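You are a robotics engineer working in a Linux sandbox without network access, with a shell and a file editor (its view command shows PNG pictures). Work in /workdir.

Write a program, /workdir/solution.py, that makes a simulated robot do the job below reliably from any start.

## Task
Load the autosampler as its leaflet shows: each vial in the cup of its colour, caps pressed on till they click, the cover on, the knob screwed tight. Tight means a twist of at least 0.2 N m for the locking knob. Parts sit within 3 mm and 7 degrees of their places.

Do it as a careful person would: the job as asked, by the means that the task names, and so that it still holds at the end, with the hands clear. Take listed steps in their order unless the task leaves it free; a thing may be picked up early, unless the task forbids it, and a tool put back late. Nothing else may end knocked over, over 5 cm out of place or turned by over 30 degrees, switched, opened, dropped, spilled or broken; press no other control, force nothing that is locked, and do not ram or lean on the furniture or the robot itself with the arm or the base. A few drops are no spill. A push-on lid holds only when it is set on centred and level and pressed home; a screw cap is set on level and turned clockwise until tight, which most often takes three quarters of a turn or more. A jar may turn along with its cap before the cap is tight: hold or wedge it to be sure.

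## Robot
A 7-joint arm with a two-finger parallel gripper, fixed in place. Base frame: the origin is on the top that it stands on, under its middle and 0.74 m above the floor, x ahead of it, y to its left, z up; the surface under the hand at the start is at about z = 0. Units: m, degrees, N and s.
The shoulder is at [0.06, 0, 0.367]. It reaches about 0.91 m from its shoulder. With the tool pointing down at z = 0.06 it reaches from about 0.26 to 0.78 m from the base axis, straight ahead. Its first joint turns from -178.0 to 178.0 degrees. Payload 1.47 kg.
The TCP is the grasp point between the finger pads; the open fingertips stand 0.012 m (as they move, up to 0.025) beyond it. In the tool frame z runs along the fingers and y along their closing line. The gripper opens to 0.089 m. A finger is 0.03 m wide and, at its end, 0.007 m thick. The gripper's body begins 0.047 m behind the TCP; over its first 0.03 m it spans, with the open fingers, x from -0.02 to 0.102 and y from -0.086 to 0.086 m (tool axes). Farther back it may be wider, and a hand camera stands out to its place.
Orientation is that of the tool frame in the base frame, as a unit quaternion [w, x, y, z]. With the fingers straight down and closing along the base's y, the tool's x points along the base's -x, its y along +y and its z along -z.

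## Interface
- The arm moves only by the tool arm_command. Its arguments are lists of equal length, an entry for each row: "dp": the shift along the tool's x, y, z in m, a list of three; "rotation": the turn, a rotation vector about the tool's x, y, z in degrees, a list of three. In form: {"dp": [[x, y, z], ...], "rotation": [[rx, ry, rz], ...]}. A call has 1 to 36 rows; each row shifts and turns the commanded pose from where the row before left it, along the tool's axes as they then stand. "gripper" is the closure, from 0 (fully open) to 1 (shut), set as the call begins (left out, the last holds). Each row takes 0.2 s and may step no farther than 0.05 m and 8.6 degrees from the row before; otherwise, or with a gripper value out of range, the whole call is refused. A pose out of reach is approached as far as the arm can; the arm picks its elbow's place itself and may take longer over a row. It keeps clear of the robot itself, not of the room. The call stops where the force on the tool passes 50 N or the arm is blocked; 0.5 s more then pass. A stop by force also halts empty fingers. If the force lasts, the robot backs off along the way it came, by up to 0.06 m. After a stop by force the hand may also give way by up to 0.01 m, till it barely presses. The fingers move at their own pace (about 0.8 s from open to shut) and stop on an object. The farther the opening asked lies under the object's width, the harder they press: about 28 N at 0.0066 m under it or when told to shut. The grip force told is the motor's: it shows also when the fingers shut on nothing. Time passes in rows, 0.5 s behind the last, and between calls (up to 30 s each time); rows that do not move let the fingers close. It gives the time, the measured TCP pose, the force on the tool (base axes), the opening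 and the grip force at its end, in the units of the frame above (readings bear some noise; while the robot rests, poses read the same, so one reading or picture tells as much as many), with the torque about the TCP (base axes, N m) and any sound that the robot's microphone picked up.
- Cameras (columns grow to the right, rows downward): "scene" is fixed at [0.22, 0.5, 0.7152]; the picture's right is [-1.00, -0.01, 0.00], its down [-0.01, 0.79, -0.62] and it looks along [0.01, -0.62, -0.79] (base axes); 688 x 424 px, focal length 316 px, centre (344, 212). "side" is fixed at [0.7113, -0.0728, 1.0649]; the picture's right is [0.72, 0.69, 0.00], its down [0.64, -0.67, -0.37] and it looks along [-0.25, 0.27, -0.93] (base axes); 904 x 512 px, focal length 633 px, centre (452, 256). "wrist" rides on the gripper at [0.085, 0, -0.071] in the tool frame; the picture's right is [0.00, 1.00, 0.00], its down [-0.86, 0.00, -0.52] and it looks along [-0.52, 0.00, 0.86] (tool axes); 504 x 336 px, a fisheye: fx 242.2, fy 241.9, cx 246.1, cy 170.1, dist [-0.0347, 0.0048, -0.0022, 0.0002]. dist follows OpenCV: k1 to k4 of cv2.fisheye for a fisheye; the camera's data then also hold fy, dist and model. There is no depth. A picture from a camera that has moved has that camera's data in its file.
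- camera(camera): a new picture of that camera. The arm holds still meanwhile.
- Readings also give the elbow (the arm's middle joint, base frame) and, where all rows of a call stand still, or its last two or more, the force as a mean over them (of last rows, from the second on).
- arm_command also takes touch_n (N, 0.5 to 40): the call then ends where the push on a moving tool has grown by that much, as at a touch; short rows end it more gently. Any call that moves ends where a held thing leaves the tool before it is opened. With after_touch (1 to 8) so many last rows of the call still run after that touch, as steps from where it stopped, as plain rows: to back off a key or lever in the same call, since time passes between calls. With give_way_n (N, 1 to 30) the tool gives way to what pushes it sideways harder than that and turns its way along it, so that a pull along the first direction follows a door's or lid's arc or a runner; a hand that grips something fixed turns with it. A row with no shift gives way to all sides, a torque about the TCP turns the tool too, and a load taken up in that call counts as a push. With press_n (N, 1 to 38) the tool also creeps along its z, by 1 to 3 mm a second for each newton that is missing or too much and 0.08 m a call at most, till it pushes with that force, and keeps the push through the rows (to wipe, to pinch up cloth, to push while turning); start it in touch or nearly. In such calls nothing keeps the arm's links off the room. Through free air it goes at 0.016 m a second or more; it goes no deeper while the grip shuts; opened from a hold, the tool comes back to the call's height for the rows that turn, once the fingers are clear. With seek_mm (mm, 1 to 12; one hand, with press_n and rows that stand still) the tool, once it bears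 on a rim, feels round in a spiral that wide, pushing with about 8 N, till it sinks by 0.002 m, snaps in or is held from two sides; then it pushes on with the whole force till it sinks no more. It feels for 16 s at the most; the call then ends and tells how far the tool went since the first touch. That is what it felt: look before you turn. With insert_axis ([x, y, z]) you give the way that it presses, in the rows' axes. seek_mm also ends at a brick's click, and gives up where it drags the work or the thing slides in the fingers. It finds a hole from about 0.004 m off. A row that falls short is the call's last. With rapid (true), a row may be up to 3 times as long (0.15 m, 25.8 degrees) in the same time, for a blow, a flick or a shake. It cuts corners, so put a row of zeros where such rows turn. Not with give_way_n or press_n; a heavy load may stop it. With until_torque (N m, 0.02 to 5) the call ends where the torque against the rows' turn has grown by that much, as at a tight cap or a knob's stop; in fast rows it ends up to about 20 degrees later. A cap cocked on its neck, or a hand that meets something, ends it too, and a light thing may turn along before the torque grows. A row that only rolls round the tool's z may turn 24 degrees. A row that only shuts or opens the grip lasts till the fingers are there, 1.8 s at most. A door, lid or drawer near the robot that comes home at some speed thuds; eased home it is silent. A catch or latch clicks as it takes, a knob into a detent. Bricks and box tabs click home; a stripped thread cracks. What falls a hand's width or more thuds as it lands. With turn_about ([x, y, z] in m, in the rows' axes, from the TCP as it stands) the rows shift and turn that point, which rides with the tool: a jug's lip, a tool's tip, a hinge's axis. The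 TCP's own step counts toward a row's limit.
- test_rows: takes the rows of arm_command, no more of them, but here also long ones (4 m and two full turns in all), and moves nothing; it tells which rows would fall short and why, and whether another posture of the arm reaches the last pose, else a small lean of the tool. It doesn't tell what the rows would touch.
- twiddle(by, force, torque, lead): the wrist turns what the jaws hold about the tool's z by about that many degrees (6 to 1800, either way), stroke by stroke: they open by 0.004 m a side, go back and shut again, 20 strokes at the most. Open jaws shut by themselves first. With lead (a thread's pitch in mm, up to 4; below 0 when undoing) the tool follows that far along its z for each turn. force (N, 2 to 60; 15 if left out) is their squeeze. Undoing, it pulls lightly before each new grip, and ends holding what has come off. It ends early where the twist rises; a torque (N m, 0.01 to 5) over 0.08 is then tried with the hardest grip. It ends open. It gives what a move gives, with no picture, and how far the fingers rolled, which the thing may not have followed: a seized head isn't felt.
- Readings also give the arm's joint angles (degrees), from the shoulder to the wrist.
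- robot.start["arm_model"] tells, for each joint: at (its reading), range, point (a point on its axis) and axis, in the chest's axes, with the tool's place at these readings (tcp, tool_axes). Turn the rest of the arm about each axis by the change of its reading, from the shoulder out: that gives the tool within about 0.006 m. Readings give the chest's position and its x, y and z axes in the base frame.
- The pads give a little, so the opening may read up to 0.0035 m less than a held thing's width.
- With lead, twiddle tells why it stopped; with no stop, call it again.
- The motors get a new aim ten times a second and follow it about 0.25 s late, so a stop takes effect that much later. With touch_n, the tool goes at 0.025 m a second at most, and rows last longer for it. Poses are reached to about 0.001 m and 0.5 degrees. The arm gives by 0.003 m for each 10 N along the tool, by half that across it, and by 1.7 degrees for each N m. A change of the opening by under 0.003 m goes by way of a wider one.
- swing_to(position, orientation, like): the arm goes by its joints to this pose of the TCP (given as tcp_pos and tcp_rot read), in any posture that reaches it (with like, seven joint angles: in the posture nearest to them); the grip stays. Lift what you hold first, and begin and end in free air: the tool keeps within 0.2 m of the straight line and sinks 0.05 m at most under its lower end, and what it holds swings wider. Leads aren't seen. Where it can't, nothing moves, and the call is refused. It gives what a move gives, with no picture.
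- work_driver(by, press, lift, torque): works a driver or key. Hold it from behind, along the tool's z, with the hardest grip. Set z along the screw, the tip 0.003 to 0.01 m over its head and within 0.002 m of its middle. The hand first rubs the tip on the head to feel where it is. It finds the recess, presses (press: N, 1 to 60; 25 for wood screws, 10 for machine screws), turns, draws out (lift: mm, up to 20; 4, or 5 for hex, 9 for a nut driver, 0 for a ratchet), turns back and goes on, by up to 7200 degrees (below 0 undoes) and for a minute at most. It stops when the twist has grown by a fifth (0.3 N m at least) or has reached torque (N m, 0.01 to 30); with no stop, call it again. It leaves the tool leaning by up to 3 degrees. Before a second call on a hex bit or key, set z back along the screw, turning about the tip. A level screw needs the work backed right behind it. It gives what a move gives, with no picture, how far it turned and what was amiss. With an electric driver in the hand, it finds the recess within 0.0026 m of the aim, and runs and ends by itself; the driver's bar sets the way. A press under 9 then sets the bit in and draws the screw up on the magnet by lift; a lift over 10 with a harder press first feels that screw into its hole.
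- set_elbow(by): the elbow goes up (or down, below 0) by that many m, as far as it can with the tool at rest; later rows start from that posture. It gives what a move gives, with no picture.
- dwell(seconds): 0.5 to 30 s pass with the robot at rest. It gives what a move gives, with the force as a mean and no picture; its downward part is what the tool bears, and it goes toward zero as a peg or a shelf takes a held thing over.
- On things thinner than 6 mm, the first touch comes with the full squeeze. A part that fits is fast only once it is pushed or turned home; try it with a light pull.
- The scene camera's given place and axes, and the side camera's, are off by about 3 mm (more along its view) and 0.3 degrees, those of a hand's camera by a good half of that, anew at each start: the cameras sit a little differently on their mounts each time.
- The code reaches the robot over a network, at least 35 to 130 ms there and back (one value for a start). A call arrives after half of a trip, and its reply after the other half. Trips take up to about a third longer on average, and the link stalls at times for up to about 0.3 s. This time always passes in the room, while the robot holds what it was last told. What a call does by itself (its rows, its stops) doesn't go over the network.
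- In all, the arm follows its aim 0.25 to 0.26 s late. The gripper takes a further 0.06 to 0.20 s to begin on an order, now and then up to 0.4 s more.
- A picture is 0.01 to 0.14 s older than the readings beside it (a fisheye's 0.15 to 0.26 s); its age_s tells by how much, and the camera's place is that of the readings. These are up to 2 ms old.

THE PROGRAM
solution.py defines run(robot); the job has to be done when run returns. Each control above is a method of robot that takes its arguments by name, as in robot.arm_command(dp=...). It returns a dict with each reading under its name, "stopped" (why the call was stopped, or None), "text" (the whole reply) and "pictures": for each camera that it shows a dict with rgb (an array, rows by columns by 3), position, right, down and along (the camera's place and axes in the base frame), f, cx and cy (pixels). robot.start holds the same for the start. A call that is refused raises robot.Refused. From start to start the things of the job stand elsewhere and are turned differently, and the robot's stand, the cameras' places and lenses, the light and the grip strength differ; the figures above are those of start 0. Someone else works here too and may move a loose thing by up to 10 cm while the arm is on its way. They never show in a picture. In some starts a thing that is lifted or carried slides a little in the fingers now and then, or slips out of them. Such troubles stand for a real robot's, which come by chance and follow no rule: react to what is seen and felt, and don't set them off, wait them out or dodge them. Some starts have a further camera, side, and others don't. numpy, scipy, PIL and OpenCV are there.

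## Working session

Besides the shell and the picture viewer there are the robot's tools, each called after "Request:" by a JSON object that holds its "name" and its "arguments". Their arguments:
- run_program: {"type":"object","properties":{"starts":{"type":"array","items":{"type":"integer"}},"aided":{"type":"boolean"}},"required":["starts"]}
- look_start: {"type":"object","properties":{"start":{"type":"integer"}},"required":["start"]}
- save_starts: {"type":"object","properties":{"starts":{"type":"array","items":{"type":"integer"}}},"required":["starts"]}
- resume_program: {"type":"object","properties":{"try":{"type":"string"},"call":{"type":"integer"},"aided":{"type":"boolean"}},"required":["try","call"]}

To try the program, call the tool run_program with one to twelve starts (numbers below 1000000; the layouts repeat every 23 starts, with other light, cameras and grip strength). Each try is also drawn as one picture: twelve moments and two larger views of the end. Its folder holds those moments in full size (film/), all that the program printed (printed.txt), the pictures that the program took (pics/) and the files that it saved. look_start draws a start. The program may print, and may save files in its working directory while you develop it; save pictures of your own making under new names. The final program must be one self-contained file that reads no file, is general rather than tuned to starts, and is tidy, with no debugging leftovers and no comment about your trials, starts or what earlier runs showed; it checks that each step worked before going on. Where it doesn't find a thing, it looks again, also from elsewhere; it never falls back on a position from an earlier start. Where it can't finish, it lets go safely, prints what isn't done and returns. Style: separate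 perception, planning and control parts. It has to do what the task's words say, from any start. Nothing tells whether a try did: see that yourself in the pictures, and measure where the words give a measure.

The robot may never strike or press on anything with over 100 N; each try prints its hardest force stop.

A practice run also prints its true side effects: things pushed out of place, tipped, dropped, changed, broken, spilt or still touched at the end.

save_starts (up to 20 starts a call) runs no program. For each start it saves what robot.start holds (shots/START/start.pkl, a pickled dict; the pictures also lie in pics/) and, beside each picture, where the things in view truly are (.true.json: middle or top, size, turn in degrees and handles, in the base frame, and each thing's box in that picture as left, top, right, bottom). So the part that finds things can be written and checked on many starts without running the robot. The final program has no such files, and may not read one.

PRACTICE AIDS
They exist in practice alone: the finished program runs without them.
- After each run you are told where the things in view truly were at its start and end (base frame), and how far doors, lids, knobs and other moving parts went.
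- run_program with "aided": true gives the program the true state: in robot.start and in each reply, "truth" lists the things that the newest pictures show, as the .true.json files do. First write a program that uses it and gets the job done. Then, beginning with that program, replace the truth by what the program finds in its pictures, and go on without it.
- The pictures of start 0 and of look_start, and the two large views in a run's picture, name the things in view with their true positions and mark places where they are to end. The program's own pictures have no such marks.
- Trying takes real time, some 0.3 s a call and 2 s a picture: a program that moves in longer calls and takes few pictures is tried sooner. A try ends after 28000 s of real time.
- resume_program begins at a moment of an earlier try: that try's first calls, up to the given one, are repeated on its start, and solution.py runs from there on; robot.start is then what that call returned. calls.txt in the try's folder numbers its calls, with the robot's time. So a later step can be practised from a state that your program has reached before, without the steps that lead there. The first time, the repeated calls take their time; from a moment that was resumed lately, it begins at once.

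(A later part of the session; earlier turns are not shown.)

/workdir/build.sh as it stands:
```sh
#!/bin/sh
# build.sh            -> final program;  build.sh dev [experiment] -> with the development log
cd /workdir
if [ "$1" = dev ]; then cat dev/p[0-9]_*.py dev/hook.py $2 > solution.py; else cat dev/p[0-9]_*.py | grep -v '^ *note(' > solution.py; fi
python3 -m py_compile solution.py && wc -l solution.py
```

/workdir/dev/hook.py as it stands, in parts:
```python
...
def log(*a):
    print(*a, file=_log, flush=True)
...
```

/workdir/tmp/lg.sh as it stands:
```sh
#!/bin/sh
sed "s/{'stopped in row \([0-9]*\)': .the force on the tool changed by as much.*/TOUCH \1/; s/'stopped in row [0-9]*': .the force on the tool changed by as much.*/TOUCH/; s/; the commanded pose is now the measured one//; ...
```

```bash
cd /workdir; sh build.sh; cat tmp/d1_032.txt; for s in 307 309 310 314; do echo == $s; sh tmp/lg.sh runs/033_start$s 220 | grep -B14 -A10 TROUBLE; done | cut -c1-220 | head -150
```

```text
1911 solution.py
1 t 34 35 st 0.69 [-0.7  0.7] -0.3 err 1.6 cy -0.0 n 16 min 0.60 miss [] bad []
0 t 47 48 st 0.66 [0.9 0.2] 0.2 err 1.5 cy 0.0 n 16 min 0.38 miss [] bad []
2 t 31 32 st 0.75 [ 0.3 -0.7] -0.1 err 1.3 cy 0.4 n 16 min 0.54 miss [] bad []
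3 t 32 33 st 0.81 [-0.8 -0. ] -0.2 err 1.5 cy -0.1 n 16 min 0.59 miss [] bad []
4 t 56 59 st 0.80 [-1.2  0.2] -0.1 err 1.7 cy -0.0 n 16 min 0.40 miss [] bad []
5 t 55 56 st 0.66 [ 0.9 -0.6] 0.0 err 1.6 cy 0.2 n 16 min 0.44 miss [] bad []
7 t 62 66 st 0.64 [0.2 0.4] -0.0 err 1.0 cy 0.0 n 16 min 0.60 miss [] bad []
6 t 111 130 st 0.76 [-0.3  0.7] -0.2 err 2.5 cy -0.1 n 16 min 0.31 miss [] bad []
9 t 286 289 st 0.79 [0.6 0.3] -0.1 err 1.4 cy -0.0 n 16 min 0.52 miss [] bad []
8 t 341 343 st 0.72 [-1.   0.2] -0.2 err 1.3 cy -0.0 n 16 min 0.55 miss [] bad []
10 t 38 39 st 0.68 [0.5 0.2] 0.1 err 1.2 cy 0.0 n 16 min 0.58 miss [] bad []
11 t 53 55 st 0.82 [-0.9  0.6] 0.0 err 1.9 cy -0.1 n 16 min 0.50 miss [] bad []
12 t 37 39 st 0.68 [-1.   1.2] -0.1 err 2.0 cy -0.3 n 16 min 0.53 miss [] bad []
13 t 46 47 st 0.76 [ 0.2 -0.9] 0.1 err 1.9 cy -0.0 n 16 min 0.40 miss [] bad []
14 t 55 56 st 0.65 [-1.7 -0.7] 0.3 err 2.7 cy 0.3 n 16 min 0.38 miss [] bad []
15 t 36 37 st 0.77 [ 0.8 -0.1] -0.0 err 1.1 cy -0.0 n 16 min 0.57 miss [] bad []
16 t 44 45 st 0.79 [-0.8  0.4] 0.0 err 1.3 cy -0.3 n 16 min 0.56 miss [] bad []
17 t 38 40 st 0.80 [0.4 0.6] -0.1 err 1.8 cy -0.0 n 16 min 0.53 miss [] bad []
18 t 39 41 st 0.64 [ 0.3 -1. ] 0.0 err 1.5 cy -0.1 n 16 min 0.53 miss [] bad []
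19 t 58 60 st 0.80 [0.9 0.1] -0.1 err 1.8 cy -0.1 n 16 min 0.31 miss [] bad []
20 t 47 49 st 0.68 [-0.8 -0.7] -0.1 err 1.3 cy 0.0 n 16 min 0.58 miss [] bad []
21 t 43 44 st 0.70 [0.6 0.7] -0.1 err 1.2 cy -0.0 n 16 min 0.52 miss [] bad []
22 t 35 36 st 0.83 [-0.6 -0.5] -0.2 err 1.3 cy -0.0 n 16 min 0.57 miss [] bad []
== 307
SLOT blue cap at cup 6
 #272 600.0 n1 {'gripper': 0.545} -> [626.3 13.1 172. ] r0 t0.0 F [ 0.1 -0.1 0.2] g40.3/0 q3=22 
 #273 604.8 n21 -> [ 302.1 -102.3 104. ] r0 t0.0 F [-0. -0.3 -0.2] g40.3/0 q3=14 
 #274 picture 81 rerr [-0. 0.5 -0.3] pose-aim [-0.1 0.2 -0.1]
hover blue cap was [ 302.9 -103.5 6. ] d [-0.4 -0. 0. ] rot [0. 0. 0.] score 0.90
 #275 607.0 n7 -> [ 302.1 -102.7 77.8] r0 t0.0 F [ 0. -0.1 0.1] g40.3/0 q3=12 
 #276 610.1 n13 {'touch_n': 4.0} -> [ 302.2 -103.4 32.9] r1 t0.0 F [ 0.1 0.5 -0.3] g40.3/0 q3=-4 
 #277 611.3 n1 {'gripper': 1.0} -> [ 302.1 -103.3 32.9] r1 t0.0 F [ 0. 0. -0.1] g23.4/28 q3=-4 
 #278 picture 82 rerr [-0. 0.6 0. ] pose-aim [-0.2 0.2 0.3]
picked blue cap was [ 302.5 -103.5 6. ] d [ 0. 0.1 -0. ] rot [ 0. -0. 157.5] score 0.68
 #279 618.6 n32 -> [642.9 55.4 142.7] r-12 t-0.3 F [-0.1 0.1 -0.4] g23.4/28 q3=29 
 #280 picture 83 rerr [-0.1 0.7 0. ] pose-aim [ 0. -0. -0.1]
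held blue cap was [ 0.5 -0. 27.2] d [-1.6 0.2 -2.4] rot [ 0. 0.2 -0. ] score 0.66
 before 0.12
TROUBLE it has slid in the fingers
SLOT blue cap at cup 6
 #281 624.3 n23 -> [498.2 194.9 58. ] r6 t0.1 F [ 0.3 0.2 -0.1] g23.4/28 q3=31 
 #282 627.9 n16 {'touch_n': 2.0} -> [498.2 194.8 31.3] r6 t0.1 F [ 0.8 -0.2 -0.6] g23.4/28 q3=28 TOUCH 15
 #283 629.1 n1 {'gripper': 0.624} -> [498.2 194.8 31.2] r6 t0.1 F [0.2 0.2 0.1] g33.1/0 q3=28 
 #284 631.5 n9 -> [498. 194.7 76. ] r6 t0.1 F [ 0.1 -0.3 0.2] g33.1/0 q3=34 
 #285 632.6 n1 {'gripper': 0.545} -> [498. 194.7 75.9] r6 t0.1 F [ 0.2 -0.1 0.1] g40.4/0 q3=34 
 #286 636.2 n15 -> [498.7 194.7 102.9] r-1 t0.2 F [0.2 0.2 0. ] g40.4/0 q3=35 
 #287 picture 84 rerr [ 0. 0.8 -0.3] pose-aim [ 0.1 0. -0.4]
hover blue cap was [498.7 195.1 6. ] d [ 0.1 -0. 0. ] rot [0. 0. 0.] score 0.83
 #288 638.4 n7 -> [498.1 195.4 77.5] r-1 t0.2 F [ 0.2 -0.6 -0.3] g40.4/0 q3=32 
== 309
 #211 461.9 n9 -> [492.7 333.3 171.6] r1 t0.0 F [ 0.2 0.4 -0. ] g33.2/0 q3=29 
 #212 picture 64 rerr [ 0.8 -0.1 0. ] pose-aim [-0.2 -0.2 0. ]
seated red cap was [493.2 332.5 100. ] d [ 0.7 -0.5 0. ] rot [0. 0. 0.] score 0.79
SLOT blue cap at cup 3
 #213 463.2 n1 {'gripper': 0.545} -> [492.8 333.2 171.3] r1 t0.0 F [-0.2 0.2 -0.2] g40.2/0 q3=29 
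 #214 466.6 n14 -> [493.3 220.9 102.2] r3 t-0.2 F [ 0.3 -0.2 -0.2] g40.2/0 q3=23 
 #215 picture 65 rerr [ 0.9 0.2 -0.2] pose-aim [ 0.2 0.1 -0.4]
hover blue cap was [492.6 221.4 6. ] d [-0.2 0. 0. ] rot [0. 0. 0.] score 0.90
 #216 468.7 n7 -> [492.7 221.5 77.2] r3 t0.0 F [-0. 0.1 0. ] g40.2/0 q3=20 
 #217 472.1 n13 {'touch_n': 4.0} -> [492. 222.5 34.2] r3 t-0.2 F [ 0. -0.1 -0. ] g40.2/0 q3=17 
 #218 473.3 n3 {'touch_n': 4.0} -> [492.1 222. 33. ] r3 t0.2 F [ 0.3 -0.2 0.1] g40.2/0 q3=16 
 #219 474.7 n1 {'gripper': 1.0} -> [492.1 222.1 33. ] r3 t0.2 F [-0.1 -0. 0.1] g0.0/20 q3=16 
 #220 476.0 n1 {'gripper': 0.548} -> [492.1 222. 32.9] r3 t0.2 F [ 0. 0. -0.1] g40.0/0 q3=16 
 #221 478.8 n11 -> [493.3 221.7 102.4] r3 t0.2 F [0.2 0.5 0. ] g40.0/0 q3=22 
TROUBLE the fingers did not close on it
SLOT blue cap at cup 3
 #222 483.5 n20 -> [516. 204.8 178.4] r-57 t-10.3 F [ 0.2 -0.1 -0.2] g40.0/0 q3=17 
 #223 picture 66 rerr [ 1. -0.3 -0.1] pose-aim [-0.2 -0.5 0.1]
 #224 487.8 n17 -> [546.2 248.1 170.7] r-0 t-19.8 F [-0.1 -0.3 0.2] g40.0/0 q3=24 
 #225 picture 67 rerr [ 0.8 -0.2 0.1] pose-aim [-0. -0. 0.2]
 #226 491.9 n17 -> [493.3 250.8 178.9] r57 t-10.3 F [ 0.1 0.2 -0. ] g40.0/0 q3=37 
 #227 picture 68 rerr [ 0.6 -0. -0.4] pose-aim [-0.3 0. -0.4]
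near [('blue cap', 0.87, 0.0, array([0.4484, 0.2503, 0.012 ]))]
 #228 501.0 n1 {'gripper': 0.545} -> [493.1 251. 178.3] r57 t-10.3 F [0.2 0.1 0. ] g40.0/0 q3=37 
 #229 508.5 n34 -> [452.3 235.9 103.6] r-106 t-15.1 F [0. 0.1 0.1] g40.0/0 q3=20 
== 310
 #198 454.4 n32 -> [404.9 210.9 53. ] r-2 t7.9 F [ 0. -0.1 -0.2] g23.7/27 q3=5 
 #199 457.9 n16 {'touch_n': 2.0} -> [405.6 211.4 27.4] r-1 t7.8 F [0.1 0.5 0.7] g23.7/28 q3=0 TOUCH 15
 #200 458.9 n1 {'gripper': 0.621} -> [405.5 211.3 27.3] r-1 t7.8 F [ 0.1 -0.2 -0.1] g33.5/0 q3=0 
 #201 461.3 n9 -> [405.5 211.3 71.9] r-1 t7.8 F [-0. 0.2 -0.1] g33.5/0 q3=12 
 #202 462.4 n1 {'gripper': 0.545} -> [405.5 211.3 71.9] r-1 t7.8 F [-0.1 -0. -0.2] g41.2/0 q3=12 
 #203 466.0 n15 -> [401.2 208.9 97.6] r-1 t0.2 F [-0. -0.1 0.2] g41.2/0 q3=25 
 #204 picture 61 rerr [ 1.2 0.4 -0.4] pose-aim [-0.1 0.3 -0.2]
hover red cap was [401.3 209. 0. ] d [-0.3 -0.2 0. ] rot [0. 0. 0.] score 0.90
 #205 468.1 n7 -> [401.1 208.8 71.6] r-2 t0.2 F [0.2 0.3 0.1] g41.2/0 q3=20 
 #206 471.3 n13 {'touch_n': 4.0} -> [400.5 208.6 26.9] r-2 t-0.0 F [-0.3 -0. 0. ] g41.2/0 q3=12 
 #207 472.5 n1 {'gripper': 1.0} -> [400.4 208.6 26.8] r-2 t-0.0 F [ 0.2 -0. 0.1] g23.7/28 q3=12 
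 #208 picture 62 rerr [ 0.9 0.2 -0.2] pose-aim [-0.5 -0.3 0.1]
picked red cap was [401. 208.8 0. ] d [ 0. -0.1 -0. ] rot [-0. -0. -0.3] score 0.80
 #209 476.5 n25 -> [460.7 148.9 178.7] r-7 t0.2 F [0.5 0.3 0. ] g0.2/19 q3=25 {'stopped in row 16': 'the held thing left the tool'}
TROUBLE it slipped out of the fingers
SLOT red cap at cup 2
 #210 480.4 n16 -> [484.2 131.4 178.7] r-57 t-9.7 F [-0. -0.1 -0.2] g0.2/19 q3=19 
 #211 picture 63 rerr [ 0.9 0.5 -0.2] pose-aim [-0.1 0.7 0. ]
 #212 484.7 n17 -> [518. 171. 169.9] r-0 t-20.2 F [-0.1 -0.1 0.1] g0.2/19 q3=23 
 #213 picture 64 rerr [ 0.6 0.2 -0.2] pose-aim [-0.2 -0.1 -0.1]
 #214 488.9 n17 -> [466.5 179.1 177.9] r57 t-10.2 F [-0.1 0.2 0.1] g0.2/18 q3=33 
 #215 picture 65 rerr [ 0.6 0.5 -0.1] pose-aim [-0. 0.4 -0. ]
near [('red cap', 0.87, 0.0, array([0.4094, 0.2028, 0.006 ]))]
 #216 491.7 n1 {'gripper': 0.545} -> [466.5 179.4 177.9] r57 t-10.2 F [ 0.1 -0.1 -0. ] g40.0/0 q3=33 
 #217 495.6 n16 -> [409.7 203.2 97. ] r15 t0.1 F [ 0. 0.1 -0. ] g40.0/0 q3=28 
--
 #258 picture 77 rerr [ 0.9 0.1 -0.5] pose-aim [ 0.2 -0.3 -0.2]
seated blue cap was [585.2 -6.8 100. ] d [-0.6 -0.4 0. ] rot [0. 0. 0.] score 0.84
SLOT blue cap at cup 5
 #259 573.6 n1 {'gripper': 0.545} -> [585.7 -6.6 171.3] r1 t0.2 F [-0.4 0.3 -0.2] g40.4/0 q3=22 
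 #260 578.1 n19 -> [333.9 51.7 102.7] r-56 t-0.0 F [-0.3 -0.1 -0.1] g40.4/0 q3=29 
 #261 picture 78 rerr [ 1.1 0. -0.2] pose-aim [ 0.1 -0.1 0.2]
hover blue cap was [334.5 51.8 6. ] d [-0.4 0.2 0. ] rot [0. 0. 0.] score 0.90
 #262 580.2 n7 -> [334.3 51.3 78.5] r-56 t-0.0 F [ 0. 0.2 -0.2] g40.4/0 q3=23 
 #263 583.4 n13 {'touch_n': 4.0} -> [334.6 50.7 32.5] r-55 t0.0 F [ 0.4 -0.1 0.1] g40.4/0 q3=-4 
 #264 584.5 n3 {'touch_n': 4.0} -> [334.1 51.5 33.4] r-56 t0.0 F [-0.4 -0. -0.3] g40.4/0 q3=-4 
 #265 585.7 n1 {'gripper': 1.0} -> [334. 51.5 33.3] r-56 t0.0 F [-0.1 0.3 -0.1] g23.1/28 q3=-4 
 #266 picture 79 rerr [1.2 0.3 0.1] pose-aim [ 0. -0. 0.4]
picked blue cap was [334.1 52. 6. ] d [-0.1 -0.1 -0. ] rot [ -0. -0. 134.9] score 0.64
 #267 590.1 n29 -> [479.3 41.9 230.5] r-29 t0.1 F [ 0.5 -0.9 -0.8] g0.1/20 q3=29 {'heard': 'thud', 'stopped in row 18': 'the held thing left the tool'}
TROUBLE it slipped out of the fingers
SLOT blue cap at cup 5
 #268 593.4 n13 -> [495.4 19.5 214.9] r-56 t-10.2 F [ 0.1 -0.1 -0.3] g0.1/19 q3=25 
 #269 picture 80 rerr [ 1.3 0.5 -0.2] pose-aim [-0.2 0.7 -0.1]
 #270 597.6 n17 -> [537.8 48.7 205.1] r0 t-19.9 F [-0.2 -0.2 -0.1] g0.1/20 q3=31 
 #271 picture 81 rerr [0.6 0.2 0.1] pose-aim [-0.8 -0.1 -0. ]
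 #272 601.8 n17 -> [491.2 69.5 214.6] r57 t-9.8 F [ 0.1 -0.1 0.2] g0.1/19 q3=41 
 #273 picture 82 rerr [ 1. 0.4 -0.2] pose-aim [ 0.3 0.2 -0.3]
near [('blue cap', 0.85, 0.0, array([0.3657, 0.0579, 0.012 ]))]
 #274 604.6 n1 {'gripper': 0.545} -> [491.5 69.7 214.2] r57 t-9.8 F [-0.1 0. -0.2] g40.1/0 q3=41 
 #275 605.5 set_e n0 {'by': 0.2} -> [491.5 69.7 214.2] r57 t-9.8 F [-0.6 0.3 0.2] g40.1/0 q3=41 {'out of reach, approached as far as the arm can': 'row 1'}
== 314
 #319 701.3 n26 -> [ 540.9 -182.1 143.3] r-7 t0.2 F [-0.1 -0.2 0.2] g23.3/28 q3=7 
 #320 picture 93 rerr [-0.1 -1. -0. ] pose-aim [ 0.3 -0.3 -0.1]
held red cap was [-0.5 -0. 27.2] d [ 0. 0.2 -0.3] rot [ 0. -0.4 -0. ] score 0.66
 before 0.62
 #321 703.1 n4 -> [ 540.7 -182.4 139. ] r-7 t0.2 F [ 0. -0.3 -0.4] g23.3/28 q3=7 
 #322 706.6 n17 {'touch_n': 3.0} -> [ 540.8 -182.1 127. ] r-7 t0.2 F [ 0.1 -0.1 0.1] g23.3/28 q3=7 {'heard': 'snap', TOUCH
 #323 707.6 n1 {'gripper': 0.624} -> [ 540.9 -182.2 127.1] r-7 t0.2 F [0. 0.1 0.1] g32.9/0 q3=7 
 #324 710.0 n9 -> [ 540.6 -182.1 173. ] r-7 t0.2 F [-0.3 0.2 0.2] g32.9/0 q3=8 
 #325 picture 94 rerr [-0.3 -1.1 -0.2] pose-aim [-0.3 -0.1 0.1]
seated red cap was [ 540.4 -182. 100. ] d [-0.1 -0.7 0. ] rot [0. 0. 0.] score 0.80
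SLOT cover
 #326 711.5 n1 {'gripper': 0.354} -> [ 540.4 -182.2 172.6] r-7 t0.2 F [-0.4 -0.4 0.2] g57.0/0 q3=8 
 #327 716.4 n21 -> [ 304.5 -249.8 106.8] r23 t-0.1 F [ 0. -0.4 0.2] g57.0/0 q3=-3 
 #328 picture 95 rerr [-0.3 -1. 0.1] pose-aim [-0.1 0.2 0.3]
TROUBLE it is not where it was
SLOT cover
 #329 721.5 n22 -> [ 295.7 -280.1 178.2] r-56 t-10.1 F [-0. 0.1 0. ] g57.0/0 q3=-10 
 #330 picture 96 rerr [-0.2 -1. 0.1] pose-aim [-0.1 -0. -0.1]
 #331 725.7 n17 -> [ 346.9 -293.2 170.5] r-1 t-20.0 F [ 0.1 0.2 -0. ] g57.0/0 q3=-1 
 #332 picture 97 rerr [-0.4 -0.8 0.2] pose-aim [-0. 0.2 0.1]
 #333 729.9 n17 -> [ 334.2 -244. 177.9] r56 t-10.1 F [0.2 0.3 0. ] g57.0/0 q3=2 
 #334 picture 98 rerr [-0.3 -0.6 0.3] pose-aim [0.2 0. 0. ]
near [('cover', 0.9, 0.0, array([ 0.3095, -0.188 , 0.015 ]))]
 #335 732.2 n1 {'gripper': 0.354} -> [ 334.2 -243.8 178. ] r56 t-10.2 F [ 0.2 -0.2 0.2] g57.0/0 q3=2 
 #336 736.1 n16 -> [ 309.1 -187.6 107.6] r15 t0.3 F [-0.1 0.2 -0.1] g57.0/0 q3=2 
```

```bash
cd /workdir && python3 - <<'E'
import cv2,glob,numpy as np,re
ims=[]
for s in range(303,315):
    d=f'runs/033_start{s}'
    L=open(d+'/log.txt').read()
    pre=L[:L.index('SLOT cover')]
    k=int(re.findall(r'picture (\d+)',pre)[-1])
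    f=[x for x in sorted(glob.glob(d+'/pics/*wrist.png')) if not x.endswith('000_wrist.png')]
    n=len(open(d+'/views.jsonl').readlines()); f=f[-n:]
    for x in (f[k-1],f[-1]):
        im=cv2.imread(x)[10:270,110:400].copy(); cv2.putText(im,str(s),(2,12),0,0.45,(0,255,255),1); ims.append(im)
    tw=[l for l in L.splitlines() if ' twidd ' in l]
    print(s,len(tw),tw[-1][tw[-1].index('->'):][:330])
cv2.imwrite('tmp/m1.png',np.vstack([np.hstack(ims[k:k+6]) for k in range(0,24,6)]))
E
```

```text
303 3 -> [ 498.7 -324.5  163.1] r-22 t0.9 F [-0.   0.1  0.1] g44.1/0 q3=-17 {'fingers rolled': 183.0, 'strokes': 4, 'stopped': 'the twist at the wrist rose to the torque asked for'}
304 3 -> [449.7 374.3 163.5] r-131 t0.2 F [-0.  -0.   0.1] g44.3/0 q3=-17 {'fingers rolled': 135.0, 'strokes': 3, 'stopped': 'the twist at the wrist rose to the torque asked for'}
305 3 -> [583.7  53.9 163.4] r-134 t-0.0 F [-0.1 -0.1 -0. ] g44.5/0 q3=-22 {'fingers rolled': 141.0, 'strokes': 3, 'stopped': 'the twist at the wrist rose to the torque asked for'}
306 3 -> [ 500.8 -225.   164. ] r-29 t1.0 F [-0.1 -0.2 -0.1] g44.6/0 q3=-18 {'fingers rolled': 183.0, 'strokes': 4, 'stopped': 'the twist at the wrist rose to the torque asked for'}
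307 3 -> [582.6  53.9 163.3] r-34 t-0.2 F [-0.1  0.1  0.1] g45.2/0 q3=-3 {'fingers rolled': 184.0, 'strokes': 4, 'stopped': 'the twist at the wrist rose to the torque asked for'}
308 3 -> [374.8 449.4 162.6] r-136 t0.1 F [-0.2  0.2  0. ] g44.7/0 q3=-23 {'fingers rolled': 135.0, 'strokes': 3, 'stopped': 'the twist at the wrist rose to the torque asked for'}
309 3 -> [450.9 375.1 162.9] r-128 t0.4 F [0.2 0.  0. ] g44.6/0 q3=-17 {'fingers rolled': 135.0, 'strokes': 3, 'stopped': 'the twist at the wrist rose to the torque asked for'}
310 3 -> [584.1  53.2 163.1] r-20 t0.5 F [ 0.3 -0.  -0. ] g44.4/0 q3=-1 {'fingers rolled': 184.0, 'strokes': 4, 'stopped': 'the twist at the wrist rose to the torque asked for'}
311 3 -> [511.7 -17.9 162.4] r-136 t0.7 F [ 0.  -0.1  0. ] g44.3/0 q3=-45 {'stops so far': 2, 'fingers rolled': 141.0, 'strokes': 3, 'stopped': 'the twist at the wrist rose to the torque asked for'}
312 3 -> [584.2 124.3 162.1] r-16 t0.1 F [ 0.   0.2 -0. ] g44.6/0 q3=1 {'fingers rolled': 184.0, 'strokes': 4, 'stopped': 'the twist at the wrist rose to the torque asked for'}
313 3 -> [449.6 324.1 163.9] r-21 t0.5 F [-0.1  0.2 -0. ] g44.4/0 q3=-7 {'fingers rolled': 184.0, 'strokes': 4, 'stopped': 'the twist at the wrist rose to the torque asked for'}
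314 3 -> [ 499.9 -225.6  163.7] r-133 t0.5 F [ 0.  -0.   0.1] g44.4/0 q3=-35 {'fingers rolled': 135.0, 'strokes': 3, 'stopped': 'the twist at the wrist rose to the torque asked for'}
```

View /workdir/tmp/m1.png

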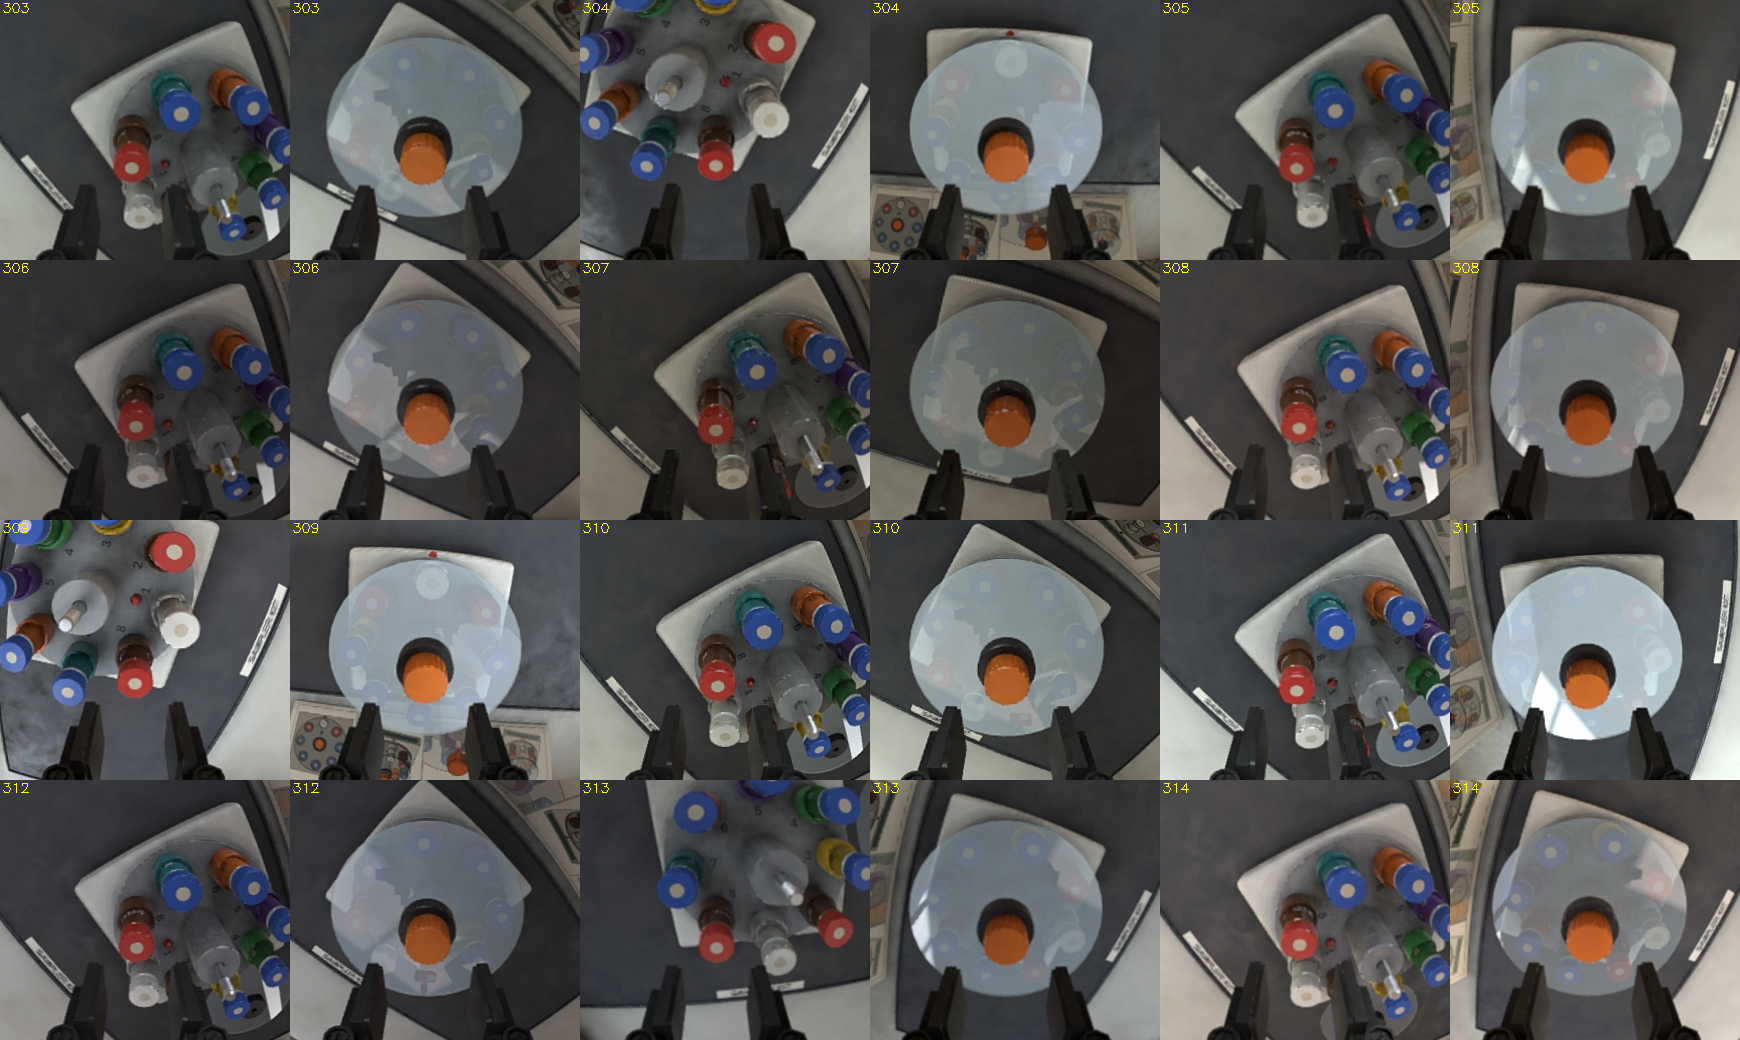

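```bash
cd /workdir && grep -l 'wrist_torque\|until_torque' dev/*.py runs/*/solution.py | head -20; for f in dev/e[0-9]*.py; do echo "$f: $(grep -m1 '#' $f | cut -c1-120)"; done; grep -h "heard" runs/033_*/log.txt | grep -o "'heard': '[^']*'" | sort | uniq -c; sh tmp/lg.sh runs/033_start311 250 | grep -n "stops so far\|out of reach\|blocked\|refused" | head -20; tail -3 runs/033_start311/calls.txt; cat dev/e13.py
```

```text
dev/e7.py
dev/e9.py
dev/hook.py
dev/lib0.py
runs/005_start0/solution.py
runs/006_start0/solution.py
runs/007_start0/solution.py
runs/008_start1/solution.py
runs/008_start2/solution.py
runs/009_start0/solution.py
runs/009_start1/solution.py
runs/009_start10/solution.py
runs/009_start11/solution.py
runs/009_start2/solution.py
runs/009_start3/solution.py
runs/009_start4/solution.py
runs/009_start5/solution.py
runs/009_start6/solution.py
runs/009_start7/solution.py
runs/009_start8/solution.py
dev/e1.py: 
dev/e10.py: 
dev/e11.py: # ---- stress test: my own drops
dev/e12.py: # ---- stress test: my own drops, anywhere on the way, of the white cap and the cover
dev/e13.py: # ---- experiment: where do caps end that are dropped over the carousel
dev/e2.py: 
dev/e3.py:     # hand held level in front of the scene camera
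dev/e4.py: 
dev/e5.py: 
dev/e6.py:     # cap
dev/e7.py: 
dev/e8.py: 
dev/e9.py: 
     96 'heard': 'snap'
      1 'heard': 'thud'
229: #171 389.4 set_e n0 {'by': 0.2} -> [511.8 42.3 151. ] r48 t0.2 F [ 0.3 1. -0.2] g40.3/0 q3=27 {'out of reach, approached as far as the arm can': 'row 1'}
301: #223 491.7 n30 -> [263. -17.1 64.7] r-3 t-7.5 F [ 0. -0.4 0.1] g23.6/28 q3=40 {'stops so far': 1, 'stopped in row 7': "the arm was blocked (arm near the robot's body)"}
302: #224 492.6 n19 -> [263.4 -17.2 65.2] r-3 t-7.5 F [0.2 0.3 0. ] g23.6/28 q3=41 {'stops so far': 2, 'stopped in row 2': "the arm was blocked (arm near the robot's body)"}
303: #225 494.5 swing n0 -> [479.5 -15.8 330.1] r0 t0.1 F [ 0. -0.2 0.5] g23.6/28 q3=0 {'stops so far': 2}
304: #226 499.8 n23 -> [367.9 179.5 53.6] r-0 t-7.2 F [0. 0.2 0.2] g23.6/28 q3=11 {'stops so far': 2}
305: #227 503.6 n17 {'touch_n': 2.0} -> [367.2 179.6 27.2] r-0 t-7.2 F [-0.1 0.3 0.9] g23.6/28 q3=8 {'stops so far': 2, TOUCH
306: #228 504.6 n1 {'gripper': 0.622} -> [367.2 179.7 27.1] r-0 t-7.3 F [-0. -0.4 0.2] g33.7/0 q3=8 {'stops so far': 2}
307: #229 506.9 n9 -> [366.7 179.6 71.8] r-0 t-7.2 F [-0.1 -0.1 0.3] g33.7/0 q3=13 {'stops so far': 2}
308: #230 508.0 n1 {'gripper': 0.545} -> [366.7 179.6 71.8] r-0 t-7.2 F [ 0. -0.2 -0.1] g41.0/0 q3=13 {'stops so far': 2}
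309: #231 511.4 n14 -> [370.7 182.2 97.2] r-0 t-0.2 F [ 0.4 -0. -0.2] g41.0/0 q3=14 {'stops so far': 2}
312: #233 513.6 n7 -> [371. 182.6 72.5] r-0 t0.1 F [0.1 0.1 0.1] g41.0/0 q3=11 {'stops so far': 2}
313: #234 516.8 n13 {'touch_n': 4.0} -> [371. 182.7 26.9] r-0 t0.1 F [ 0.2 0.3 -0.3] g40.4/0 q3=4 {'stops so far': 2}
314: #235 518.0 n1 {'gripper': 1.0} -> [371. 182.7 26.9] r-0 t0.1 F [-0.2 0. -0.3] g23.8/29 q3=4 {'stops so far': 2}
317: #237 524.6 n29 -> [513.9 -78.2 144.3] r3 t0.2 F [0.2 0.2 0.1] g23.8/28 q3=-2 {'stops so far': 2}
321: #239 526.2 n4 -> [513.6 -78. 139.3] r3 t0.7 F [-0.2 0.1 -0.2] g23.8/28 q3=-1 {'stops so far': 2}
322: #240 530.0 n18 {'touch_n': 3.0} -> [513.7 -78. 127.4] r3 t0.6 F [ 0.8 0.3 -0.5] g23.8/28 q3=-1 {'heard': 'snap', 'stops so far': 2, TOUCH
323: #241 531.0 n1 {'gripper': 0.62} -> [513.8 -78. 127.4] r3 t0.6 F [-0.1 0.2 -0.3] g33.7/0 q3=-1 {'stops so far': 2}
324: #242 533.4 n9 -> [513.7 -78.2 172.6] r3 t0.6 F [-0.2 -0. 0.4] g33.7/0 q3=-2 {'stops so far': 2}
328: #244 535.0 n1 {'gripper': 0.545} -> [513.3 -78.3 172.2] r3 t0.6 F [0. 0.1 0. ] g40.8/0 q3=-2 {'stops so far': 2}
329: #245 540.1 n22 -> [270.7 133.4 98.5] r-2 t-0.2 F [-0.3 -0. 0.1] g40.4/0 q3=18 {'stops so far': 2}
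355 909.8 s arm_command
356 909.9 s camera
357 912.3 s arm_command

# ---- experiment: where do caps end that are dropped over the carousel
_rng = np.random.default_rng()
class Dropped(Exception): pass
_go = Job.go
def _go_dropping(self, goal):
    part = self.grip and self.grip.part
    if part and part.kind == "cap" and goal[2, 3] > 0.12 and level_distance(goal[:3, 3], self.station[:3, 3]) < 0.1:
        path = self.route(goal) or []
        ks = [k for k, t in enumerate(path) if k > 4 and level_distance(t[:3, 3], self.station[:3, 3]) < 0.085]
        log("share of rows over the carousel", len(ks), len(path))
        k = _rng.choice(ks)
        self.arm.follow(path[:k + 1])
        log("INJECT DROP", part, np.round(apply(inverse(self.station), self.arm.pose[:3, 3]) * 1e3), "goal", np.round(apply(inverse(self.station), goal[:3, 3]) * 1e3))
        near = on_floor(self.station, self.arm.pose[:3, 3])
        self.arm.set_gap(GRIP_WIDTH[part.kind] + 0.01); self.arm.move(raised(self.arm.aim, 0.03)); self.arm.set_gap(0.0)
        self.grip = None
        self.look_at([(near, 0.26, roll, tilt) for roll, tilt in NEAR_LOOKS + ((0.0, 20.0),)])
        raise Dropped
    _go(self, goal)
Job.go = _go_dropping
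def _work(self):
    self.survey()
    for slot in SLOTS[:17]:
        for _ in range(3):
            try:
                note("SLOT", str(slot)); self.fill(slot); break
            except Trouble as t: note("TROUBLE", t)
            except Dropped: break
Job.work = _work
```

```bash
cd /workdir && sh tmp/lg.sh runs/033_start311 250 | sed -n 290,306p; echo; grep -c "blocked" runs/0[23]*/log.txt | grep -v ':0'; grep -h "blocked" runs/0[23]*/log.txt | cut -c1-260; echo; grep -h "out of reach" runs/03[0-3]*/log.txt runs/02[5-9]*/log.txt | grep -v set_e | cut -c1-260 | head -20; cat dev/e9.py | head -60
```

```text
seated blue cap was [470.7 -60.6 100. ] d [ 0.1 -0.5 0. ] rot [0. 0. 0.] score 0.75
SLOT blue cap at cup 4
 #216 478.8 n1 {'gripper': 0.545} -> [471.2 -59.9 171. ] r17 t0.0 F [ 0.1 -0. 0.2] g40.5/0 q3=34 
 #217 482.7 n16 -> [270.3 -18.2 104.4] r-3 t-7.5 F [-0.1 -0. -0.2] g40.5/0 q3=36 
 #218 picture 67 rerr [-0.5 0.6 -0.1] pose-aim [0. 0.2 0. ]
hover blue cap was [266.9 -17.9 6. ] d [-0.6 0.1 0. ] rot [0. 0. 0.] score 0.88
 #219 484.8 n7 -> [268.5 -17.6 80.8] r-3 t-7.5 F [ 0.2 -0.2 -0.1] g40.5/0 q3=38 
 #220 488.0 n13 {'touch_n': 4.0} -> [262.1 -17.5 34.6] r-3 t-7.5 F [0.4 0. 0.4] g40.5/0 q3=2 
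 #221 489.2 n1 {'gripper': 1.0} -> [262.1 -17.5 34.5] r-3 t-7.5 F [ 0.3 0.2 -0.2] g23.6/28 q3=2 
 #222 picture 68 rerr [-0.5 0.3 -0.2] pose-aim [ 0.1 -0.5 -0.3]
picked blue cap was [266.3 -17.8 6. ] d [-0.1 -0.6 -0. ] rot [ -0. -0. 172.5] score 0.87
 #223 491.7 n30 -> [263. -17.1 64.7] r-3 t-7.5 F [ 0. -0.4 0.1] g23.6/28 q3=40 {'stops so far': 1, 'stopped in row 7': "the arm was blocked (arm near the robot's body)"}
 #224 492.6 n19 -> [263.4 -17.2 65.2] r-3 t-7.5 F [0.2 0.3 0. ] g23.6/28 q3=41 {'stops so far': 2, 'stopped in row 2': "the arm was blocked (arm near the robot's body)"}
 #225 494.5 swing n0 -> [479.5 -15.8 330.1] r0 t0.1 F [ 0. -0.2 0.5] g23.6/28 q3=0 {'stops so far': 2}
 #226 499.8 n23 -> [367.9 179.5 53.6] r-0 t-7.2 F [0. 0.2 0.2] g23.6/28 q3=11 {'stops so far': 2}
 #227 503.6 n17 {'touch_n': 2.0} -> [367.2 179.6 27.2] r-0 t-7.2 F [-0.1 0.3 0.9] g23.6/28 q3=8 {'stops so far': 2, TOUCH
 #228 504.6 n1 {'gripper': 0.622} -> [367.2 179.7 27.1] r-0 t-7.3 F [-0. -0.4 0.2] g33.7/0 q3=8 {'stops so far': 2}

runs/033_start311/log.txt:2
  #223 491.7 arm_c n30  -> [263.  -17.1  64.7] r-3 t-7.5 F [ 0.  -0.4  0.1] g23.6/28 q3=40 {'stops so far': 1, 'stopped in row 7': "the arm was blocked (arm near the robot's body); the commanded pose is now the measured one"}
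  #224 492.6 arm_c n19  -> [263.4 -17.2  65.2] r-3 t-7.5 F [0.2 0.3 0. ] g23.6/28 q3=41 {'stops so far': 2, 'stopped in row 2': "the arm was blocked (arm near the robot's body); the commanded pose is now the measured one"}

  #505 1180.2 arm_c n15  -> [485.1 127.8 176. ] r51 t-10.7 F [ 0.4 -0.3  0.5] g0.1/20 q3=85 {'out of reach, approached as far as the arm can': 'row 1 (row 1: joint 6, 7 at its end (1 is at the shoulder); short by 0.005 m and 0.0 degrees)'}
  #585 1481.5 arm_c n22  -> [543.4 132.6 177.9] r32 t-11.3 F [ 0.1 -0.8  0.6] g57.9/0 q3=75 {'out of reach, approached as far as the arm can': 'row 8 (row 8: joint 6, 7 at its end (1 is at the shoulder); short by 0.026 m and 7.0 degrees)'}
  #586 1483.1 arm_c n15  -> [540.8 132.7 201.4] r32 t-11.0 F [-0.5 -0.3  0.2] g57.9/0 q3=75 {'out of reach, approached as far as the arm can': 'row 5 (row 5: joint 6, 7 at its end (1 is at the shoulder); short by 0.012 m and 0.0 degrees)'}
  #245 527.9 arm_c n17  -> [577.8  85.7 211.1] r-37 t-13.2 F [-0.2  0.3  0.7] g39.9/0 q3=41 {'out of reach, approached as far as the arm can': 'row 7 (row 7: joint 6 at its end (1 is at the shoulder); short by 0.007 m and 7.0 degrees)'}
  #246 529.4 arm_c n13  -> [576.   85.8 236.7] r-37 t-12.9 F [ 0.  -0.3  0.4] g39.9/0 q3=36 {'out of reach, approached as far as the arm can': 'row 5 (row 5: joint 6 at its end (1 is at the shoulder); short by 0.011 m and 0.0 degrees)'}
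  #272 682.7 arm_c n23  -> [623.4 253.2 120.9] r-40 t13.0 F [0.4 1.  0.7] g40.3/0 q3=46 {'out of reach, approached as far as the arm can': 'row 15 (row 15: the arm is stretched; short by 0.006 m and 4.0 degrees)'}
  #273 684.7 arm_c n17  -> [622.  250.9 179.5] r-40 t13.1 F [ 0.4 -0.5  0.6] g40.3/0 q3=68 {'out of reach, approached as far as the arm can': 'row 7 (row 7: the arm is stretched; short by 0.01 m and 0.0 degrees)'}
  #340 888.1 arm_c n19  -> [ 522.  -276.7  226.8] r24 t-3.2 F [ 0.6  0.1 -0.6] g40.3/0 q3=79 {'out of reach, approached as far as the arm can': 'row 7 (row 7: joint 6, 7 at its end (1 is at the shoulder); short by 0.005 m and 3.0 degrees)'}
  #341 889.5 arm_c n12  -> [ 520.2 -275.2  241.9] r24 t-3.2 F [-0.4  0.3  0.3] g40.3/0 q3=79 {'out of reach, approached as far as the arm can': 'row 4 (row 4: joint 6, 7 at its end (1 is at the shoulder); short by 0.009 m and 0.0 degrees)'}
  #411 1117.5 arm_c n17  -> [665.  254.3 177.5] r-10 t-9.8 F [ 0.7 -0.9 -0.3] g40.7/0 q3=-90 {'out of reach, approached as far as the arm can': 'row 11 (row 11: joint 1 at its end (1 is at the shoulder); short by 0.002 m and 3.0 degrees)'}
  #412 1118.7 arm_c n15  -> [664.2 255.4 186.9] r-10 t-9.8 F [-0.5 -0.7 -0.1] g40.7/0 q3=-90 {'out of reach, approached as far as the arm can': 'row 3 (row 3: joint 1 at its end (1 is at the shoulder); short by 0.006 m and 0.0 degrees)'}
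  #514 1332.5 arm_c n24  -> [471.  360.2 147.8] r-21 t-5.5 F [-0.8  0.3 -0.1] g40.8/0 q3=-84 {'out of reach, approached as far as the arm can': 'row 14 (row 14: joint 6, 7 at its end (1 is at the shoulder); short by 0.005 m and 6.0 degrees)'}
  #515 1334.3 arm_c n16  -> [469.1 359.1 190. ] r-21 t-5.1 F [0.  0.8 0. ] g40.8/0 q3=-81 {'out of reach, approached as far as the arm can': 'row 6 (row 6: joint 6, 7 at its end (1 is at the shoulder); short by 0.008 m and 0.0 degrees)'}
  #552 1276.8 arm_c n33  -> [ 513.6 -413.6  360.1] r34 t24.7 F [0.1 0.3 1.2] g57.3/0 q3=-20 {'out of reach, approached as far as the arm can': 'row 17 (row 17: the arm is stretched; short by 0.012 m and 1.0 degrees)'}
  #596 1412.8 arm_c n29  -> [ -32.7 -137.5  208.2] r-15 t-25.8 F [-0.4 -0.8  0.1] g57.3/0 q3=-70 {'out of reach, approached as far as the arm can': "row 22 (row 22: the arm would meet the robot's body; short by 0.024 m and 5.0 degrees)"}
  #224 527.5 arm_c n36  -> [640.8 234.3 155.8] r3 t11.9 F [-0.4 -0.2  0.3] g21.9/28 q3=56 {'out of reach, approached as far as the arm can': 'row 20 (row 20: the arm is stretched; short by 0.003 m and 6.0 degrees)'}
  #225 528.4 arm_c n5  -> [641.5 235.5 155. ] r3 t12.1 F [-0.4 -0.5 -0.4] g21.9/28 q3=61 {'out of reach, approached as far as the arm can': 'row 1 (row 1: the arm is stretched; short by 0.006 m and 0.0 degrees)'}
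  #226 530.1 arm_c n16  -> [639.7 235.3 179.1] r3 t12.2 F [0.6 0.1 1. ] g21.9/28 q3=65 {'out of reach, approached as far as the arm can': 'row 5 (row 5: the arm is stretched; short by 0.012 m and 0.0 degrees)'}
  #247 574.1 arm_c n36  -> [ 593.  -170.9  163.5] r-29 t3.0 F [-0.3  0.9  0.8] g39.9/0 q3=-94 {'out of reach, approached as far as the arm can': 'row 27 (row 27: joint 6, 7 at its end (1 is at the shoulder); short by 0.003 m and 6.0 degrees)'}
  #248 576.6 arm_c n15  -> [ 591.4 -170.3  206. ] r-29 t3.0 F [ 0.1  0.1 -0.2] g39.9/0 q3=-96 {'out of reach, approached as far as the arm can': 'row 6 (row 6: joint 6, 7 at its end (1 is at the shoulder); short by 0.008 m and 0.0 degrees)'}
def run(robot):
    arm = Arm(robot)
    arm.set_gap(0.0)
    for k in range(14):
        arm.call('arm_command', dp=[[0, 0, 0]] * 4, rotation=[[0, 0, 2.0]] * 2 + [[0, 0, 0]] * 2); log(arm.reading['wrist_torque'], roll_of(arm.pose))
    arm.set_gap(0.045)
    arm.follow(straight_path(arm.pose, at_height(arm.pose, 0.22))); arm.look()
```

```bash
cd /workdir && sed -n 220,226p runs/033_start311/calls.txt; cat > solution.py <<'E'
import numpy as np
from scipy.spatial.transform import Rotation
def show(tag, r):
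    print(tag, np.round(r['tcp_pos'], 4), 'q', r['joint angles'], 'elbow', r['elbow'], 'F', r['ft_force'], r['stopped'])
def up(r, d):
    w, x, y, z = r['tcp_rot']
    return (Rotation.from_quat([x, y, z, w]).as_matrix().T @ np.array([0, 0, d])).tolist()
def run(robot):
    r = robot.start; show('start', r)
    print(robot.test_rows(dp=[up(r, 0.01)] * 20, rotation=[[0, 0, 0]] * 20)['text'])
    r = robot.set_elbow(by=0.2); show('elbow', r); print(r['text'][-300:])
    for k in range(6):
        r = robot.arm_command(dp=[up(r, 0.01)] * 4, rotation=[[0, 0, 0]] * 4); show('up', r)
E
```

```text
220 488.0 s arm_command
221 489.2 s arm_command
222 489.3 s camera
223 491.7 s arm_command
224 492.6 s arm_command
225 494.5 s swing_to
226 499.8 s arm_command
```

Request:
{"name": "resume_program", "arguments": {"try": "033_start311", "call": 223}}

```text
start 311: the program ran to its end; ended at 501 s after 8 calls; force stops 0; side effects: as cap3 is still touched; picture: runs/034_start311/film.png
truly, at the start (base frame, m): vial carousel middle [0.693, 0.136, 0.039], turned 49.0 degrees; blank vial middle [0.457, 0.092, 0.032], turned 47.0 degrees; standard vial middle [0.382, 0.287, 0.026], turned -69.0 degrees; autosampler vial middle [0.313, 0.191, 0.026], turned -20.0 degrees; autosampler vial middle [0.55, 0.116, 0.032], turned -20.0 degrees; autosampler vial middle [0.438, 0.13, 0.032], turned -22.0 degrees; autosampler vial middle [0.576, 0.245, 0.032], turned -58.0 degrees; autosampler vial middle [0.371, 0.2, 0.026], turned -64.0 degrees; standard vial middle [0.554, 0.394, 0.026], turned -21.0 degrees; carousel cover middle [0.392, -0.173, 0.015], turned -135.0 degrees; snap cap middle [0.321, -0.287, 0.012], turned -10.0 degrees; snap cap middle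 [0.388, 0.093, 0.012], turned 115.0 degrees; snap cap middle [0.363, 0.055, 0.012], turned -68.0 degrees; snap cap middle [0.267, -0.018, 0.012], turned 148.0 degrees; snap cap middle [0.325, -0.379, 0.006], turned 28.0 degrees; snap cap middle [0.273, 0.133, 0.006], turned -117.0 degrees
truly, at the end (base frame, m): vial carousel middle [0.513, -0.018, 0.081], turned -134.0 degrees; blank vial middle [0.47, 0.024, 0.082], turned 87.0 degrees; standard vial middle [0.453, -0.018, 0.082], turned -113.0 degrees; autosampler vial middle [0.472, -0.061, 0.082], turned -50.0 degrees; autosampler vial middle [0.514, -0.078, 0.082], turned -63.0 degrees; autosampler vial middle [0.557, -0.059, 0.082], turned -52.0 degrees; autosampler vial middle [0.574, -0.016, 0.082], turned -87.0 degrees; autosampler vial middle [0.555, 0.026, 0.082], turned -86.0 degrees; standard vial middle [0.512, 0.043, 0.082], turned -5.0 degrees; carousel cover middle [0.392, -0.173, 0.015], turned -135.0 degrees; snap cap middle [0.47, 0.024, 0.106], turned 127.0 degrees; snap cap middle [0.453, -0.018, 0.106], turned 64.0 degrees; snap cap middle [0.472, -0.061, 0.106], turned -67.0 degrees; snap cap middle [0.269, -0.018, 0.283], turned 147.0 degrees; snap cap middle [0.325, -0.379, 0.006], turned 28.0 degrees; snap cap middle [0.273, 0.133, 0.006], turned -117.0 degrees
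start [ 0.2634 -0.0174  0.0647] q [-50.7, 3.8, 40.2, 174.0, -15.2, 11.0, 12.2] elbow [0.123, -0.0242, 0.6592] F [0.7, 0.0, -0.8] stopped in row 7: the arm was blocked (arm near the robot's body); the commanded pose is now the measured one
every row is in reach
elbow [ 0.2638 -0.0174  0.0646] q [-50.6, 3.8, 40.0, 174.0, -15.3, 10.9, 12.3] elbow [0.1257, -0.0233, 0.6585] F [-0.2, -0.2, 0.3] None
finger_gap: 0.0237
grip_force: 28.1
joint angles: [-50.6, 3.8, 40.0, 174.0, -15.3, 10.9, 12.3]
elbow: [0.1257, -0.0233, 0.6585]
out of reach, approached as far as the arm can: row 1
chest position: [0.0, -0.0002, 0.3671]
chest axes: [[1.0, 0.0, 0.0], [0.0, 1.0, 0.0], [0.0, 0.0, 1.0]]
stops so far: 1
up [ 0.2636 -0.0175  0.1049] q [-35.5, -15.0, 38.8, 174.9, 24.2, 26.4, -13.4] elbow [0.0488, 0.0477, 0.6598] F [0.5, 0.0, -0.3] None
up [ 0.2643 -0.0164  0.1446] q [-31.2, -29.2, 34.4, 174.1, 25.8, 41.4, -15.0] elbow [-0.0147, 0.078, 0.6465] F [-1.0, 0.2, 0.2] None
up [ 0.2635 -0.0176  0.1853] q [-31.0, -40.6, 31.4, 171.8, 24.5, 54.9, -16.0] elbow [-0.0612, 0.1057, 0.6207] F [0.3, 1.1, -0.9] None
up [ 0.2639 -0.0179  0.2249] q [-30.9, -47.4, 27.6, 168.1, 21.2, 65.3, -15.8] elbow [-0.0846, 0.1153, 0.5997] F [-1.1, -0.7, 0.1] None
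up [ 0.2639 -0.0175  0.2649] q [-31.2, -51.2, 24.4, 163.3, 18.3, 73.9, -15.5] elbow [-0.1004, 0.1211, 0.5869] F [-0.7, 0.2, 0.8] None
up [ 0.2639 -0.0174  0.3045] q [-32.3, -53.2, 22.3, 157.7, 16.3, 81.4, -15.8] elbow [-0.1041, 0.1261, 0.5785] F [0.0, 0.4, -0.6] None
```

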